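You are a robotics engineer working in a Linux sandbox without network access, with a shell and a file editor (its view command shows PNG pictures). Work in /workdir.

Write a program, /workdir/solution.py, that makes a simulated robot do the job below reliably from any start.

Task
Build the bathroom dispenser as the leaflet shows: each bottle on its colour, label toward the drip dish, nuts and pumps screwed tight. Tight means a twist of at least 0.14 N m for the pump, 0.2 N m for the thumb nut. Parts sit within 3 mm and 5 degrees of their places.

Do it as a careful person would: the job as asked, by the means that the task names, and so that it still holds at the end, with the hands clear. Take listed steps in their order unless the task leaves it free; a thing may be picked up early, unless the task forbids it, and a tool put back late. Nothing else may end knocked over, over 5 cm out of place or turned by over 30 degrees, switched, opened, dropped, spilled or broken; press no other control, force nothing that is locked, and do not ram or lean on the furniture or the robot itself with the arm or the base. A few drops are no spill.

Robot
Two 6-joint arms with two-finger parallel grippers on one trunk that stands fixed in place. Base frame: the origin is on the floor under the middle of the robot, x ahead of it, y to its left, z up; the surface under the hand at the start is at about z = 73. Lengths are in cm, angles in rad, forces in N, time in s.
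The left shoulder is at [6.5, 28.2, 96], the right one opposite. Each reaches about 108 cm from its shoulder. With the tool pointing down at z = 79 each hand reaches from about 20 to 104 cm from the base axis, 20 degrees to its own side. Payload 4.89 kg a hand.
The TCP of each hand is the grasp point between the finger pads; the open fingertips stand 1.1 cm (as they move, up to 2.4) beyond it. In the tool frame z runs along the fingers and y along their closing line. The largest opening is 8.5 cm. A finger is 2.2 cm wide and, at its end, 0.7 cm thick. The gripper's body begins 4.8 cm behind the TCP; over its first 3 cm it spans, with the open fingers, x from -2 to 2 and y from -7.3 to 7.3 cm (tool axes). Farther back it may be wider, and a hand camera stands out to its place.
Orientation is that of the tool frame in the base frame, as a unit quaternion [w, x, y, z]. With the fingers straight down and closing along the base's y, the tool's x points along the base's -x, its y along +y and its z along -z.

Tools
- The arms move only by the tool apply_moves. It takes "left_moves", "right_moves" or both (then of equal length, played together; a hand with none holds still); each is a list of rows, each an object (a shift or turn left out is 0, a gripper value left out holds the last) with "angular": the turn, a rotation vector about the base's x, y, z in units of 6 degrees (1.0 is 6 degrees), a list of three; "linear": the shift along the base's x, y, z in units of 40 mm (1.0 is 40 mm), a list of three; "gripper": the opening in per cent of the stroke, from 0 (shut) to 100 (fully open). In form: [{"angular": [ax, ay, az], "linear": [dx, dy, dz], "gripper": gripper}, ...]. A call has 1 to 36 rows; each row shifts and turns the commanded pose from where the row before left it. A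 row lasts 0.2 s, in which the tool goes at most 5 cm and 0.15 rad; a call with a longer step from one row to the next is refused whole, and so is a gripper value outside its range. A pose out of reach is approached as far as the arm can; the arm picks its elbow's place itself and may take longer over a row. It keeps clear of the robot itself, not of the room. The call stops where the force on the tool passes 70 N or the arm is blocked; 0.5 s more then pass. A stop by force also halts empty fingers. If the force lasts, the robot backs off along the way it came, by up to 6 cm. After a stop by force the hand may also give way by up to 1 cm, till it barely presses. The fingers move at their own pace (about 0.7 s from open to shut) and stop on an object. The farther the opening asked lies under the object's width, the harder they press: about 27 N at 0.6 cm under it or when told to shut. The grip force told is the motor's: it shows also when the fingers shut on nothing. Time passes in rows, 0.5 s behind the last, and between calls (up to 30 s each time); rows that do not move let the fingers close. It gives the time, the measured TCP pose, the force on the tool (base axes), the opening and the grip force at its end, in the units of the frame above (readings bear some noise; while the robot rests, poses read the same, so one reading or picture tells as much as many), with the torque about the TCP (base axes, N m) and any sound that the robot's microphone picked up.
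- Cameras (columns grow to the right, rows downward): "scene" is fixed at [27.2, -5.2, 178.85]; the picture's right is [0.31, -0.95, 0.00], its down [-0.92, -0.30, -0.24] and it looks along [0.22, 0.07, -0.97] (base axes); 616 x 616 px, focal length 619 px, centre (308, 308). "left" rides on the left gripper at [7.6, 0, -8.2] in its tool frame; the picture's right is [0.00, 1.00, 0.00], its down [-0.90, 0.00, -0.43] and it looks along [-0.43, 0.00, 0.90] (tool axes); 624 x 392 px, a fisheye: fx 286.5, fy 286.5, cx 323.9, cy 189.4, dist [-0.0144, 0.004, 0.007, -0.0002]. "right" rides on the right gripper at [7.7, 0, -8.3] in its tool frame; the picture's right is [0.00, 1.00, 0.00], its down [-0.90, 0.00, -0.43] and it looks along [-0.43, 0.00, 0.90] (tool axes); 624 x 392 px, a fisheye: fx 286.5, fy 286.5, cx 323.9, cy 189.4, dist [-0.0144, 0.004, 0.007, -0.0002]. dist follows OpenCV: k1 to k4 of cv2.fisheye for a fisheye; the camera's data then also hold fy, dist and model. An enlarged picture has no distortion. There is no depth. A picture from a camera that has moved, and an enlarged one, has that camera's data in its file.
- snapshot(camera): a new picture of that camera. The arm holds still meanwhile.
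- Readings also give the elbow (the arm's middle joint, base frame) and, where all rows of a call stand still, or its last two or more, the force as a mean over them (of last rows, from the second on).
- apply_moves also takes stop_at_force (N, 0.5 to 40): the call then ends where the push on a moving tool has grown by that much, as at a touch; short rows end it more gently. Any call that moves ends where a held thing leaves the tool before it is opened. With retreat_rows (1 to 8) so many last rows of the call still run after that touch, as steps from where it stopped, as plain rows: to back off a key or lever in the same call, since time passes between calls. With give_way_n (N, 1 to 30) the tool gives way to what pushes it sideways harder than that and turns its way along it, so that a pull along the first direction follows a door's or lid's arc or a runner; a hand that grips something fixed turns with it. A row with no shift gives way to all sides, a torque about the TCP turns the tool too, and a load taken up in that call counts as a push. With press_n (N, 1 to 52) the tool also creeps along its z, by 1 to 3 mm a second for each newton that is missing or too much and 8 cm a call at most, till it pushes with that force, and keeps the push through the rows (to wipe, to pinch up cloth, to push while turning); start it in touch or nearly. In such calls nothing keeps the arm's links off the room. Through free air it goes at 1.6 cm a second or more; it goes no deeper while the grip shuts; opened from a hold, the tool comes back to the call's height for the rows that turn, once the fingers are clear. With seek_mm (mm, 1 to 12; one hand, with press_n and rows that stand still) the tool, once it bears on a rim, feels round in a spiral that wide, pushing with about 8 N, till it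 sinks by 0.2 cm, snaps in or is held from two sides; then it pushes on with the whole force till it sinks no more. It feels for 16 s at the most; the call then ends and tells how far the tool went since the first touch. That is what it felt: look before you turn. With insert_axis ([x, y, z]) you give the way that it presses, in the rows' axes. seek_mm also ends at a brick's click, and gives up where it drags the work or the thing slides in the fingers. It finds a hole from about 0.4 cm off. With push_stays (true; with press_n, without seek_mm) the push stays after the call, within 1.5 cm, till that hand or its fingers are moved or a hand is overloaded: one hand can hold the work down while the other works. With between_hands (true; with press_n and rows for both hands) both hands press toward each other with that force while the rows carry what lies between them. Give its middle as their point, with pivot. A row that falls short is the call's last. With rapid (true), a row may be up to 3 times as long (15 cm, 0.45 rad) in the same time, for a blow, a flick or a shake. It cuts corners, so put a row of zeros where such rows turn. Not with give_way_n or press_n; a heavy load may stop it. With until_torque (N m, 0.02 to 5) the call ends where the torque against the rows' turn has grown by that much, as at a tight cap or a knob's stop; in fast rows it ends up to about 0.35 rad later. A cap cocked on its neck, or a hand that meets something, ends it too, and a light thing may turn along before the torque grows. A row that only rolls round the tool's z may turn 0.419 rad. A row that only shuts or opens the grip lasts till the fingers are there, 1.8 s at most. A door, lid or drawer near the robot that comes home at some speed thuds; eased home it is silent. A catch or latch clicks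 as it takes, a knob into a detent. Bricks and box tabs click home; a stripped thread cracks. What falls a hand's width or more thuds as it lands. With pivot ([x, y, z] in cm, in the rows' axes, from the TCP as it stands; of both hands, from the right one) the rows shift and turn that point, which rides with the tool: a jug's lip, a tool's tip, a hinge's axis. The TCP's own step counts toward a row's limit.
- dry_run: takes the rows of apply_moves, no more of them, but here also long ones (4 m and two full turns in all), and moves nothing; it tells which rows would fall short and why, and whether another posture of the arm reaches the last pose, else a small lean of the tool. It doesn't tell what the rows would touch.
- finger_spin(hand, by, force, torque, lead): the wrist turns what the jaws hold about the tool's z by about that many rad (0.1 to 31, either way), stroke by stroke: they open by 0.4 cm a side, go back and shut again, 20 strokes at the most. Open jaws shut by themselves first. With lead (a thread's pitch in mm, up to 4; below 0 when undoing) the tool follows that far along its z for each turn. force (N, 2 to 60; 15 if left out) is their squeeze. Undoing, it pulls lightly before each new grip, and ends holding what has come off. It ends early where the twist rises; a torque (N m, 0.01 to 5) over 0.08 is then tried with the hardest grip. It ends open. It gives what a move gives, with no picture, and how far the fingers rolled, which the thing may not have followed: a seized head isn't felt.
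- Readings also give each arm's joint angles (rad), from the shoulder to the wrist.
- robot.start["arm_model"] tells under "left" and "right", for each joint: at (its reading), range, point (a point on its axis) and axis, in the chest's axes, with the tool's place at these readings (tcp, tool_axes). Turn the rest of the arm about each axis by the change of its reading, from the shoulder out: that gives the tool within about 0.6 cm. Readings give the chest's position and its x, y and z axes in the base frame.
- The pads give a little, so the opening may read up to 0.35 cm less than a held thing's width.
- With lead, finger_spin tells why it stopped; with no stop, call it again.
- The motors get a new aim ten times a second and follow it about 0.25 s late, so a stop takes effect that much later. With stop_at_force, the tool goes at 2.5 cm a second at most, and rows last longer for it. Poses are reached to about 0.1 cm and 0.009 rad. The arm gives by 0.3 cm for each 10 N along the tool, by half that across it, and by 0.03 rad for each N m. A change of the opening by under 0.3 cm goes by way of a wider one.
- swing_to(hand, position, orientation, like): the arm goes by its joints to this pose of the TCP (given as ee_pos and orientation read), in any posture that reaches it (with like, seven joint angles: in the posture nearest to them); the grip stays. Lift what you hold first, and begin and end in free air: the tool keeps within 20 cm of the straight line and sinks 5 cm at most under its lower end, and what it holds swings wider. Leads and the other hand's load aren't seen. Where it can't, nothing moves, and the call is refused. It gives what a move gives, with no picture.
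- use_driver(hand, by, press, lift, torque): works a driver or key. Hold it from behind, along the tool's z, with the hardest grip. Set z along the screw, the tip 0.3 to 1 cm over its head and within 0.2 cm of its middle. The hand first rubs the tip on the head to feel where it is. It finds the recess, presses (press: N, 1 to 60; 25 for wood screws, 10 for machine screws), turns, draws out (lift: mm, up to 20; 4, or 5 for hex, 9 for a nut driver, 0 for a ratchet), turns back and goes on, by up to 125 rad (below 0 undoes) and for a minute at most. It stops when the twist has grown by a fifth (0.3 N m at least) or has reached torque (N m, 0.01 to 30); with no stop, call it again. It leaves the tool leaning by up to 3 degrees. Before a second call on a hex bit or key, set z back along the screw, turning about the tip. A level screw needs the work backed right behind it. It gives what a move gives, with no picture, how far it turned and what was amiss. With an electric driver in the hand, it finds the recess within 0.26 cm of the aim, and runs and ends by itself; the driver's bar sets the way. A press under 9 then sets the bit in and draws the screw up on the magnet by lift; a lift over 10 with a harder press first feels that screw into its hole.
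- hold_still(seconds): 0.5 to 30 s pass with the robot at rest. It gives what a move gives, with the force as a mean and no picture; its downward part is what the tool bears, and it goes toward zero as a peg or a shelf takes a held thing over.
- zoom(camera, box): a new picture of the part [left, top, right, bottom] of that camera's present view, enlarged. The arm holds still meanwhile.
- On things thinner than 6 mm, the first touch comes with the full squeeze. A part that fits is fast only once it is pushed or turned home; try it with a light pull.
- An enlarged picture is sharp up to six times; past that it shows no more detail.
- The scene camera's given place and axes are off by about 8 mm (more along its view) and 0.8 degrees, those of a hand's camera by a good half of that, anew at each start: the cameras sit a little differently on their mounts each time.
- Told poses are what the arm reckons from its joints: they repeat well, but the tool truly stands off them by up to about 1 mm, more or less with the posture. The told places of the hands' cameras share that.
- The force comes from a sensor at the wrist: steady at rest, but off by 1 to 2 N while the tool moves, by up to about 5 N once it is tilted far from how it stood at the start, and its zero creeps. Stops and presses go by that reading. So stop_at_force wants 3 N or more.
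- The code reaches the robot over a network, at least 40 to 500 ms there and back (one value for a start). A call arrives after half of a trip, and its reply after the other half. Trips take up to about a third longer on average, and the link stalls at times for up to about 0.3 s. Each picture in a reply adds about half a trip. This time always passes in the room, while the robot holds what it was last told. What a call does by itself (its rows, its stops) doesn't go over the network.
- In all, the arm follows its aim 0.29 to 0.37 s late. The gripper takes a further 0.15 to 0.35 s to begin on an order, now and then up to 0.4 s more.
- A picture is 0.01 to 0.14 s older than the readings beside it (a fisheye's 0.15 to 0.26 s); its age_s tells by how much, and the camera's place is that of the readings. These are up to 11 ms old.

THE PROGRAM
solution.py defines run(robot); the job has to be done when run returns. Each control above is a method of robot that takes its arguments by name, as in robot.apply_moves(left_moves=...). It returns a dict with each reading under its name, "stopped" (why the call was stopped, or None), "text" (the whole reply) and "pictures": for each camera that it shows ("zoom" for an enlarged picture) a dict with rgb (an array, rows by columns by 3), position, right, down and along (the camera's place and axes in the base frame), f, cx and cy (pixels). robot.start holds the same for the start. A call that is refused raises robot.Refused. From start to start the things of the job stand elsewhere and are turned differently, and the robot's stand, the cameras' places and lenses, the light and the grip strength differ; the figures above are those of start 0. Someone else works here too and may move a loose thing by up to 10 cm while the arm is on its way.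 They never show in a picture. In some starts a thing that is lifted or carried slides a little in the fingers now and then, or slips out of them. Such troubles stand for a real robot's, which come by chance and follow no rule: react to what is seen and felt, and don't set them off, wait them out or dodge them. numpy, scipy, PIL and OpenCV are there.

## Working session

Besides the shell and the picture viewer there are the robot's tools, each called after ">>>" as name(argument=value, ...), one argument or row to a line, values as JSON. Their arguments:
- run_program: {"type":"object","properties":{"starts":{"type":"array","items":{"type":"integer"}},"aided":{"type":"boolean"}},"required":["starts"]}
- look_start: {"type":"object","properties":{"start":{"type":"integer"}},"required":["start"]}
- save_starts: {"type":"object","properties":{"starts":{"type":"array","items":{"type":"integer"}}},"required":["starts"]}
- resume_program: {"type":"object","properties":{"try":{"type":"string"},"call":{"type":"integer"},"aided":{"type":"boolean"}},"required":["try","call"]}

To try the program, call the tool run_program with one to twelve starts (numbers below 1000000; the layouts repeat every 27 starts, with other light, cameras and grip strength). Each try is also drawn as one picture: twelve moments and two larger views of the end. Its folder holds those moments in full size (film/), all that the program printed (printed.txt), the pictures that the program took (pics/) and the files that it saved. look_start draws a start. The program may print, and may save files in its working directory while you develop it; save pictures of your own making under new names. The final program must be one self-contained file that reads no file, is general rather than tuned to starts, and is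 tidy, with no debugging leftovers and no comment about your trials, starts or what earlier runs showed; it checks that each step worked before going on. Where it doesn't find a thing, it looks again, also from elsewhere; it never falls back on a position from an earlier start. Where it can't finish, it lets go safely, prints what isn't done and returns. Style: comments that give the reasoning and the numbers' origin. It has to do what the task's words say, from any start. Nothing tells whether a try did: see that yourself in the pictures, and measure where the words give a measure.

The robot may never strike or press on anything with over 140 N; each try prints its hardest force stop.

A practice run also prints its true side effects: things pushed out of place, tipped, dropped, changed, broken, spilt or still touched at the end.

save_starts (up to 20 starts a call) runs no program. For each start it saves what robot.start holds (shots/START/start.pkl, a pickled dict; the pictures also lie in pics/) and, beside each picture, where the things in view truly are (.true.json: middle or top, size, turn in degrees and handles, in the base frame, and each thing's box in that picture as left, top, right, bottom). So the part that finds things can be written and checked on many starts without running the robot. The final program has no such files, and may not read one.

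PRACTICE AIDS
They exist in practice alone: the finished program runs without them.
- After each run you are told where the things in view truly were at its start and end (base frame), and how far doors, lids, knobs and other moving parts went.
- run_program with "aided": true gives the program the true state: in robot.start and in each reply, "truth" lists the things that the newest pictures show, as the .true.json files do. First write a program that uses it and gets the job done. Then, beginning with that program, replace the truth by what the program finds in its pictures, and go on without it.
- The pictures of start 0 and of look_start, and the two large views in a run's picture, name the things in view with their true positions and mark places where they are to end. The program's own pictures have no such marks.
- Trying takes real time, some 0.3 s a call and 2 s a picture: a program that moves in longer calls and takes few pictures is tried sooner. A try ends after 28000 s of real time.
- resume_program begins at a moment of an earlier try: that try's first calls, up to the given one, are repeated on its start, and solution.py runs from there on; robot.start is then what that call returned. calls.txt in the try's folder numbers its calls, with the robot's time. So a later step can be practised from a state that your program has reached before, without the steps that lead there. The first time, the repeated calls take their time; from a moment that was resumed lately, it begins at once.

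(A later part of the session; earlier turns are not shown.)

```bash
cd /workdir; mkdir -p dev; cat > dev/m.py <<'E'
import cv2,numpy as np,json,pickle
for k in range(3):
    ims=[cv2.imread(f'shots/{i}/pics/000_scene.png') for i in range(k*9,k*9+9)]
    ims=[cv2.putText(m,str(k*9+j),(10,40),0,1.2,(0,0,255),2) for j,m in enumerate(ims)]
    cv2.imwrite(f'dev/m{k}.png',np.vstack([np.hstack(ims[r*3:r*3+3]) for r in range(3)]))
for i in range(27):
    s=pickle.load(open(f'shots/{i}/start.pkl','rb'))
    T={}
    for c in ['scene','left','right']:
        for t in json.load(open(f'shots/{i}/pics/000_{c}.true.json'))['things']:
            T[(t['name'],tuple(t['centre']))]=t
    p=s['pictures']['scene']
    print(i,'L',s['left_ee_pos'],'R',s['right_ee_pos'],'cam',p['position'],np.round(p['along'],2),p['f'],s['chest position'])
    print('   ','; '.join(f"{n.split()[0] if 'bottle' in n else n.split()[-1]} {c[0]},{c[1]},{c[2]} {int(t['yaw'])}"+(f"/{t['tilt']}" if t['tilt'] else '') for (n,c),t in sorted(T.items()) if n.split()[-1] in('bottle','sleeve','dish','bar','nut','pump','base')))
E
python3 dev/m.py
```

```text
0 L [55.02, 30.53, 104.28] R [51.18, -22.88, 103.21] cam [ 27.2   -5.2  178.85] [ 0.22  0.07 -0.97] 619.2 [-0.01, 0.01, 96.0]
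    conditioner 68.4,6.9,79.4 16; base 56.0,6.0,80.2 -90; dish 53.1,25.1,73.9 178; bar 42.0,6.0,74.6 -90; pump 67.9,-5.8,75.1 -148/100; pump 68.8,-21.5,74.4 16/90; pump 72.5,-23.2,75.1 113/100; shampoo 54.9,32.6,79.4 -21; shower 43.1,34.4,79.4 -117; sleeve 60.0,-14.5,79.0 90; sleeve 66.9,-14.5,79.0 90; nut 41.3,-15.5,74.0 -67; nut 57.6,-19.7,74.0 17
1 L [54.47, 13.14, 105.16] R [65.77, -39.58, 100.95] cam [ 15.96  59.64 136.69] [ 0.49 -0.67 -0.56] 547.3 [-0.02, 0.0, 96.01]
    conditioner 60.1,23.4,79.4 3; base 61.0,1.0,80.2 -90; dish 76.6,5.4,73.9 -94; bar 47.0,1.0,74.6 -90; pump 70.2,-44.1,79.2 92/150; pump 79.4,-27.3,74.4 -169/90; pump 80.5,-7.9,75.2 -158/92; shampoo 76.1,28.7,79.4 21; shower 48.9,21.2,79.4 -37; sleeve 65.0,-19.5,79.0 90; sleeve 72.0,-19.5,79.0 90; nut 39.2,10.4,74.0 63; nut 44.0,-32.4,74.0 -75
2 L [54.7, 12.26, 109.96] R [60.37, -28.89, 107.49] cam [ 25.11 -24.79 186.02] [ 0.24  0.15 -0.96] 529.3 [-0.01, 0.01, 96.01]
    conditioner 43.5,22.1,79.4 -82; base 56.0,-4.0,80.2 -90; dish 68.1,16.7,73.9 104; bar 42.6,-4.2,74.6 -90; pump 54.6,-23.9,74.7 -61/90; pump 69.6,-13.3,74.3 22/90; pump 85.4,-41.5,75.1 -147/100; shampoo 52.7,25.6,79.4 115; shower 43.0,14.4,79.4 -124; sleeve 60.0,-24.5,79.0 90; sleeve 67.0,-24.5,79.0 91; nut 35.9,-14.7,74.0 -157; nut 39.6,-33.0,74.0 163
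3 L [56.55, 22.1, 102.48] R [59.28, -30.09, 100.58] cam [  8.84 -61.98 135.93] [ 0.51  0.67 -0.55] 582.6 [-0.01, -0.03, 95.98]
    conditioner 52.2,28.0,79.4 59; base 61.0,6.0,80.2 -90; dish 81.7,33.1,73.9 123; bar 47.0,6.0,74.6 -90; pump 45.2,-21.0,74.4 -28/90; pump 45.2,-15.6,75.1 -160/100; pump 60.4,-15.5,75.1 -57/100; shampoo 75.3,19.6,79.4 -142; shower 49.8,42.3,79.4 7; sleeve 65.0,-14.5,79.0 90; sleeve 72.0,-14.5,79.0 90; nut 50.4,-15.9,74.0 -93; nut 82.5,-27.0,74.0 -40
4 L [72.39, 31.03, 99.59] R [63.75, -32.38, 100.1] cam [  2.17  68.82 148.39] [ 0.46 -0.6  -0.66] 667.1 [-0.02, 0.0, 96.0]
    conditioner 41.6,18.4,79.4 98; dish 73.7,34.5,73.9 -162; bar 42.6,1.1,74.6 -91; pump 39.1,-26.3,75.1 -84/100; pump 70.4,-6.2,75.1 -130/100; pump 80.7,-31.6,75.1 -33/100; shampoo 55.0,25.2,79.4 -149; shower 53.0,37.2,79.4 -96; sleeve 60.0,-19.5,79.0 90; sleeve 67.0,-19.5,79.0 90; nut 50.7,-24.2,74.0 -80; nut 66.5,13.8,74.0 -14
5 L [53.93, 15.26, 97.66] R [65.14, -31.69, 103.66] cam [ 27.34   4.34 183.76] [ 0.27 -0.03 -0.96] 629.7 [-0.02, 0.0, 96.01]
    conditioner 74.7,-8.6,79.4 -108; base 61.0,-4.0,80.2 -90; dish 72.9,10.7,73.9 -83; bar 47.0,-4.0,74.6 -90; pump 44.1,-22.9,75.6 -10/100; pump 50.5,-36.5,80.2 -111; pump 80.6,-37.6,76.3 -50/127; shampoo 76.3,32.3,79.4 -154; shower 60.3,25.1,79.4 -19; sleeve 65.0,-24.5,79.0 90; sleeve 72.0,-24.5,79.0 90; nut 56.1,-24.9,74.0 -108; nut 83.2,-27.1,74.0 -65
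6 L [57.99, 18.89, 107.09] R [49.69, -33.28, 107.43] cam [-12.8  119.31 183.02] [ 0.41 -0.7  -0.58] 846.2 [-0.01, 0.01, 95.99]
    conditioner 74.4,20.7,79.4 -72; base 66.0,-9.0,80.2 -90; dish 71.6,11.7,73.9 -161; bar 52.0,-9.0,74.6 -90; pump 53.8,-27.9,75.1 44/100; pump 80.5,-14.1,75.1 -106/100; pump 83.2,-40.0,75.1 151/100; shampoo 70.9,30.3,79.4 -172; shower 56.7,14.7,79.4 23; sleeve 70.0,-29.5,79.0 90; sleeve 77.0,-29.5,79.0 90; nut 47.3,-31.1,74.0 5; nut 64.9,-32.1,74.0 33
7 L [62.85, 45.22, 106.39] R [52.49, -19.78, 97.89] cam [ 25.63 -54.94 187.77] [ 0.3   0.55 -0.78] 846.2 [0.0, 0.01, 96.01]
    conditioner 64.9,48.5,79.4 -30; dish 79.9,29.5,73.9 -108; bar 52.1,11.3,74.6 -91; pump 62.3,-8.9,74.1 43/86; pump 74.9,-22.5,80.2 -36/1; pump 77.6,-3.8,74.4 -76/90; shampoo 64.2,35.0,79.4 5; shower 52.0,31.6,79.4 141; sleeve 70.0,-9.5,79.0 90; sleeve 77.0,-9.5,79.0 90; nut 46.3,7.2,74.0 52; nut 57.4,-11.9,74.0 130
8 L [52.18, 30.08, 104.68] R [66.96, -30.31, 107.0] cam [ 42.1  -17.37 175.4 ] [ 0.27  0.21 -0.94] 667.8 [-0.0, 0.02, 95.99]
    conditioner 69.0,38.6,79.4 71; base 71.0,11.0,80.2 -90; dish 90.9,43.4,73.9 -138; bar 57.0,11.0,74.6 -90; pump 68.6,-16.0,80.2 156/4; pump 78.1,-23.9,74.4 -88/90; pump 84.5,5.0,75.1 74/100; shampoo 83.6,25.2,79.4 -19; shower 62.0,30.1,79.4 -19; sleeve 75.0,-9.5,79.0 90; sleeve 82.0,-9.5,79.0 90; nut 90.6,-17.3,74.0 87; nut 96.9,-15.1,74.0 53
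9 L [66.08, 21.05, 98.97] R [52.02, -29.81, 98.11] cam [ 26.44  78.21 149.34] [ 0.21 -0.69 -0.7 ] 678.3 [0.01, -0.01, 96.03]
    conditioner 40.1,31.7,79.4 -135; base 56.0,1.0,80.2 -90; dish 64.8,24.8,73.9 -41; bar 42.0,1.0,74.6 -90; pump 38.1,-29.4,75.1 -145/100; pump 38.3,-17.4,75.1 139/100; pump 75.0,-27.5,75.1 6/100; shampoo 48.0,24.6,79.4 7; shower 53.9,40.7,79.4 74; sleeve 60.0,-19.5,79.0 90; sleeve 67.0,-19.5,79.0 90; nut 39.2,18.2,74.0 39; nut 52.7,-20.9,74.0 0
10 L [61.97, 12.8, 104.71] R [58.52, -31.57, 102.78] cam [  3.89  85.11 166.9 ] [ 0.43 -0.67 -0.61] 834.9 [-0.01, -0.01, 96.0]
    conditioner 49.8,15.3,79.4 -87; base 61.0,-4.0,80.2 -90; dish 78.6,30.1,73.9 -175; bar 47.0,-4.0,74.6 -90; pump 71.9,-14.9,73.8 -27/82; pump 72.7,-6.1,75.1 32/100; pump 73.0,-35.2,74.6 18/94; shampoo 72.8,7.8,79.4 132; shower 57.2,19.2,79.4 22; sleeve 65.0,-24.5,79.0 90; sleeve 72.0,-24.5,79.0 90; nut 48.4,-25.9,74.0 179; nut 72.7,-29.4,74.0 145
11 L [53.02, 18.06, 105.52] R [55.29, -37.0, 103.06] cam [ 29.23 104.77 169.12] [ 0.25 -0.74 -0.62] 846.2 [-0.01, 0.01, 95.99]
    conditioner 58.0,34.2,79.4 60; base 71.0,1.0,80.2 -90; dish 79.3,38.8,73.9 -36; bar 57.0,1.0,74.6 -90; pump 54.3,-16.7,75.2 -47/101; pump 57.1,-29.6,74.5 6/90; pump 86.6,-30.2,75.1 103/100; shampoo 82.2,12.6,79.4 77; shower 68.6,24.1,79.4 -105; sleeve 75.0,-19.5,79.0 90; sleeve 82.0,-19.5,79.0 90; nut 61.8,20.4,74.0 -149; nut 86.7,-25.4,74.0 73
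12 L [66.74, 23.14, 100.96] R [65.88, -37.14, 99.03] cam [ 29.63 -26.48 174.87] [ 0.22  0.26 -0.94] 681.4 [-0.02, -0.01, 96.0]
    conditioner 45.5,13.4,79.4 -106; dish 69.5,36.2,73.9 148; bar 42.0,-4.0,74.6 -90; pump 36.5,-26.4,75.1 -156/100; pump 49.8,-23.2,74.4 122/90; pump 70.0,-15.7,75.1 -118/100; shampoo 55.8,21.7,79.4 153; shower 44.6,29.4,79.4 -29; sleeve 60.0,-24.5,79.0 90; sleeve 67.0,-24.5,79.0 90; nut 49.4,-23.0,74.0 -35; nut 69.2,-6.2,74.0 -106
13 L [63.69, 14.74, 98.16] R [55.26, -37.63, 102.93] cam [ 30.53 -92.94 185.43] [ 0.2   0.6  -0.78] 846.2 [0.01, -0.0, 96.01]
    conditioner 45.0,14.0,79.4 -171; base 61.0,-9.0,80.2 -90; dish 76.7,-5.5,73.9 83; bar 47.0,-9.0,74.6 -90; pump 42.0,-37.4,75.1 80/100; pump 55.8,-28.1,75.1 96/100; pump 74.6,-13.4,75.1 37/100; shampoo 64.4,22.3,79.4 -40; shower 45.3,25.6,79.4 32; sleeve 65.0,-29.5,79.0 90; sleeve 72.0,-29.5,79.0 90; nut 40.6,-22.7,74.0 -134; nut 80.1,-42.4,74.0 7
14 L [55.06, 10.41, 102.26] R [56.54, -40.93, 106.5] cam [ 27.26  64.54 147.56] [ 0.28 -0.64 -0.72] 582.7 [-0.01, 0.01, 96.03]
    conditioner 55.6,15.5,79.4 -24; base 61.0,-4.0,80.2 -90; dish 86.4,26.0,73.9 115; bar 47.0,-4.0,74.6 -90; pump 44.8,-37.6,75.4 87/105; pump 50.1,-22.3,75.1 -43/100; pump 72.7,-6.0,74.6 134/94; shampoo 52.1,22.9,79.4 -88; shower 55.2,29.8,79.4 -77; sleeve 65.0,-24.5,79.0 90; sleeve 72.0,-24.5,79.0 90; nut 43.2,15.3,74.0 88; nut 74.9,-16.7,74.0 83
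15 L [66.28, 30.89, 100.23] R [63.53, -14.88, 102.56] cam [ 24.   130.78 159.4 ] [ 0.19 -0.8  -0.56] 846.2 [0.01, -0.0, 95.99]
    conditioner 52.4,36.7,79.4 142; base 56.0,16.0,80.2 -90; dish 72.5,54.5,73.9 -121; bar 42.0,16.0,74.6 -90; pump 44.8,-16.0,80.3 -166/1; pump 67.2,4.3,74.6 105/94; pump 68.4,-20.1,74.6 -37/95; shampoo 71.7,16.5,79.4 -27; shower 63.6,35.5,79.4 173; sleeve 60.0,-4.5,79.0 90; sleeve 67.0,-4.5,79.0 90; nut 48.3,-7.3,74.0 -158; nut 71.7,-11.1,74.0 -112
16 L [61.0, 28.3, 98.44] R [51.28, -22.66, 100.05] cam [ 10.55 -83.24 221.46] [ 0.36  0.53 -0.77] 846.2 [-0.0, -0.01, 96.0]
    conditioner 61.6,30.9,79.4 45; base 71.0,6.0,80.2 -90; dish 90.2,38.2,73.9 -116; bar 57.0,6.0,74.6 -90; pump 49.0,-14.2,74.4 174/90; pump 73.6,-22.1,80.2 -71/4; pump 86.1,-21.6,75.1 92/100; shampoo 73.5,35.0,79.4 150; shower 75.8,25.5,79.4 173; sleeve 75.0,-14.5,79.0 90; sleeve 82.0,-14.5,79.0 90; nut 50.8,-1.7,74.0 48; nut 82.2,-3.6,74.0 -161
17 L [53.41, 16.88, 101.24] R [63.71, -27.81, 105.83] cam [ 58.69 -83.78 142.59] [ 0.11  0.79 -0.61] 567.8 [-0.02, 0.01, 96.01]
    conditioner 60.8,22.3,79.4 -23; base 71.0,-4.0,80.2 -90; dish 71.1,23.5,73.9 108; bar 57.0,-4.0,74.6 -90; pump 54.4,-37.4,75.1 -88/100; pump 83.2,-17.6,75.7 89/100; pump 94.8,-33.0,75.1 -147/100; shampoo 82.3,34.1,79.4 85; shower 60.8,32.1,79.4 -92; sleeve 75.0,-24.5,79.0 90; sleeve 82.0,-24.5,79.0 90; nut 56.4,-22.4,74.0 -33; nut 68.0,-26.2,74.0 -9
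18 L [65.28, 30.29, 104.39] R [68.79, -29.71, 98.47] cam [ 23.51  67.41 135.89] [ 0.46 -0.71 -0.53] 613.7 [-0.01, -0.01, 96.0]
    conditioner 72.7,35.8,79.4 -101; dish 83.4,11.6,73.9 89; bar 57.0,1.0,74.6 -90; pump 51.5,-27.5,75.1 91/100; pump 63.3,-19.2,74.4 -64/90; pump 71.7,-19.5,74.8 -172/96; shampoo 63.4,20.1,79.4 160; shower 71.7,26.1,79.4 52; sleeve 75.0,-19.5,79.0 90; sleeve 82.0,-19.5,79.0 90; nut 50.4,-3.7,74.0 19; nut 93.7,-22.6,74.0 -128
19 L [64.0, 33.72, 98.29] R [51.17, -22.88, 105.15] cam [ 24.63  19.49 172.57] [ 0.24 -0.22 -0.94] 565.5 [-0.01, 0.01, 95.99]
    conditioner 47.0,24.0,79.4 152; base 61.0,6.0,80.2 -90; dish 74.7,26.2,73.9 2; bar 47.0,6.0,74.6 -90; pump 43.6,-14.7,75.1 -83/100; pump 46.1,-27.6,74.4 167/90; pump 75.6,13.6,74.6 12/93; shampoo 59.5,36.1,79.4 6; shower 66.0,34.0,79.4 178; sleeve 65.0,-14.5,79.0 90; sleeve 72.0,-14.5,79.0 90; nut 76.5,20.3,74.0 -47; nut 77.5,-26.0,74.0 64
20 L [63.13, 26.47, 102.31] R [59.36, -21.68, 106.85] cam [ 19.7   80.19 146.63] [ 0.45 -0.61 -0.65] 653.6 [0.0, 0.0, 96.0]
    conditioner 83.9,21.4,79.4 -21; base 71.0,11.0,80.2 -90; dish 81.1,49.5,73.9 -109; bar 57.0,11.0,74.6 -90; pump 54.6,-9.9,75.1 7/100; pump 59.8,-18.0,80.2 2/1; pump 79.6,-26.2,75.1 161/100; shampoo 71.2,30.5,79.4 -95; shower 56.6,29.1,79.4 6; sleeve 75.0,-9.5,79.0 90; sleeve 82.0,-9.5,79.0 90; nut 81.9,0.6,74.0 -71; nut 93.8,-7.2,74.0 -156
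21 L [58.11, 19.55, 105.54] R [58.69, -21.32, 107.56] cam [  0.83  98.43 159.53] [ 0.42 -0.68 -0.6 ] 846.2 [-0.0, 0.0, 96.0]
    conditioner 41.7,27.6,79.4 19; base 61.0,6.0,80.2 -90; dish 79.0,33.4,73.9 157; bar 47.0,6.0,74.6 -90; pump 50.1,-11.2,74.7 49/94; pump 72.4,-2.6,74.6 136/94; pump 76.6,-27.4,74.4 23/90; shampoo 59.3,25.3,79.4 -165; shower 43.4,37.7,79.4 -140; sleeve 65.0,-14.6,79.0 87; sleeve 72.0,-14.5,79.0 90; nut 40.7,-9.2,74.0 -63; nut 71.3,6.9,74.0 -18
22 L [55.62, 35.83, 101.38] R [54.41, -13.58, 110.17] cam [ 52.22  72.12 162.24] [ 0.21 -0.62 -0.76] 613.8 [-0.0, 0.0, 95.98]
    conditioner 82.7,13.5,79.4 99; base 71.0,11.0,80.2 -90; dish 76.3,33.5,73.9 -41; bar 57.0,11.0,74.6 -90; pump 69.1,-19.5,80.2 -90; pump 77.8,-22.3,80.2 69/2; pump 90.9,-16.6,75.1 144/100; shampoo 72.8,47.1,79.4 88; shower 60.7,42.3,79.4 137; sleeve 75.0,-9.5,79.0 90; sleeve 82.0,-9.5,79.0 90; nut 69.0,-10.7,74.0 -52; nut 84.3,6.0,74.0 -29
23 L [60.49, 33.81, 106.35] R [55.79, -21.71, 104.12] cam [ 21.03   7.24 172.44] [ 0.38 -0.01 -0.92] 657.8 [0.01, 0.01, 96.0]
    conditioner 56.8,29.9,79.4 -28; base 66.0,11.0,80.2 -90; dish 78.6,11.5,73.9 -89; bar 52.0,11.0,74.6 -90; pump 45.9,-5.6,73.8 -33/90; pump 47.7,-19.9,75.1 90/100; pump 56.7,-2.0,74.5 -159/82; shampoo 70.9,29.8,79.4 48; shower 61.3,39.1,79.4 -159; sleeve 69.9,-9.5,79.0 88; sleeve 77.0,-9.5,79.0 90; nut 77.8,-14.6,74.0 146; nut 77.8,-3.6,74.0 17
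24 L [65.11, 28.62, 110.33] R [58.47, -29.86, 108.26] cam [ 26.3   66.52 145.25] [ 0.35 -0.65 -0.68] 610.6 [0.0, 0.0, 96.0]
    conditioner 79.9,18.2,79.4 10; dish 70.5,27.3,73.9 -107; bar 52.0,1.0,74.6 -90; pump 46.6,-32.4,74.9 23/107; pump 50.6,-23.4,75.1 -62/100; pump 65.2,-33.1,80.1 29/6; shampoo 48.9,28.2,79.4 117; shower 58.9,26.9,79.4 -102; sleeve 70.0,-19.5,79.0 90; sleeve 77.0,-19.5,79.0 90; nut 61.8,-17.2,74.0 1; nut 80.7,-1.7,74.0 99
25 L [62.22, 20.85, 100.5] R [58.88, -26.67, 107.93] cam [-22.18 -88.77 214.01] [ 0.49  0.46 -0.74] 846.2 [-0.01, 0.0, 96.0]
    conditioner 44.2,21.0,79.4 -169; base 56.0,-4.0,80.2 -90; dish 64.3,30.1,73.9 -10; bar 42.0,-4.0,74.6 -90; pump 43.4,-22.2,75.1 -172/100; pump 51.4,-25.4,75.1 -47/100; pump 74.7,-29.9,74.8 83/90; shampoo 79.1,25.6,79.4 32; shower 64.8,21.8,79.4 -148; sleeve 60.0,-24.5,79.0 90; sleeve 67.0,-24.5,79.0 90; nut 38.0,-32.1,74.0 -109; nut 67.3,-13.5,74.0 -171
26 L [58.63, 20.95, 99.98] R [55.29, -26.2, 101.2] cam [  -1.29 -166.42  209.49] [ 0.3   0.75 -0.59] 846.2 [-0.02, 0.0, 95.99]
    conditioner 62.6,32.6,79.4 -86; base 66.0,-4.0,80.2 -90; dish 67.6,20.8,73.9 -25; bar 52.0,-4.0,74.6 -90; pump 58.0,-26.0,75.1 -14/100; pump 64.1,-37.2,80.1 -111/7; pump 64.7,-26.4,74.6 145/90; shampoo 53.3,14.5,79.4 92; shower 71.2,34.2,79.4 50; sleeve 70.0,-24.5,79.0 90; sleeve 77.0,-24.5,79.0 90; nut 47.6,-33.2,74.0 -168; nut 95.3,-20.3,74.0 2
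```

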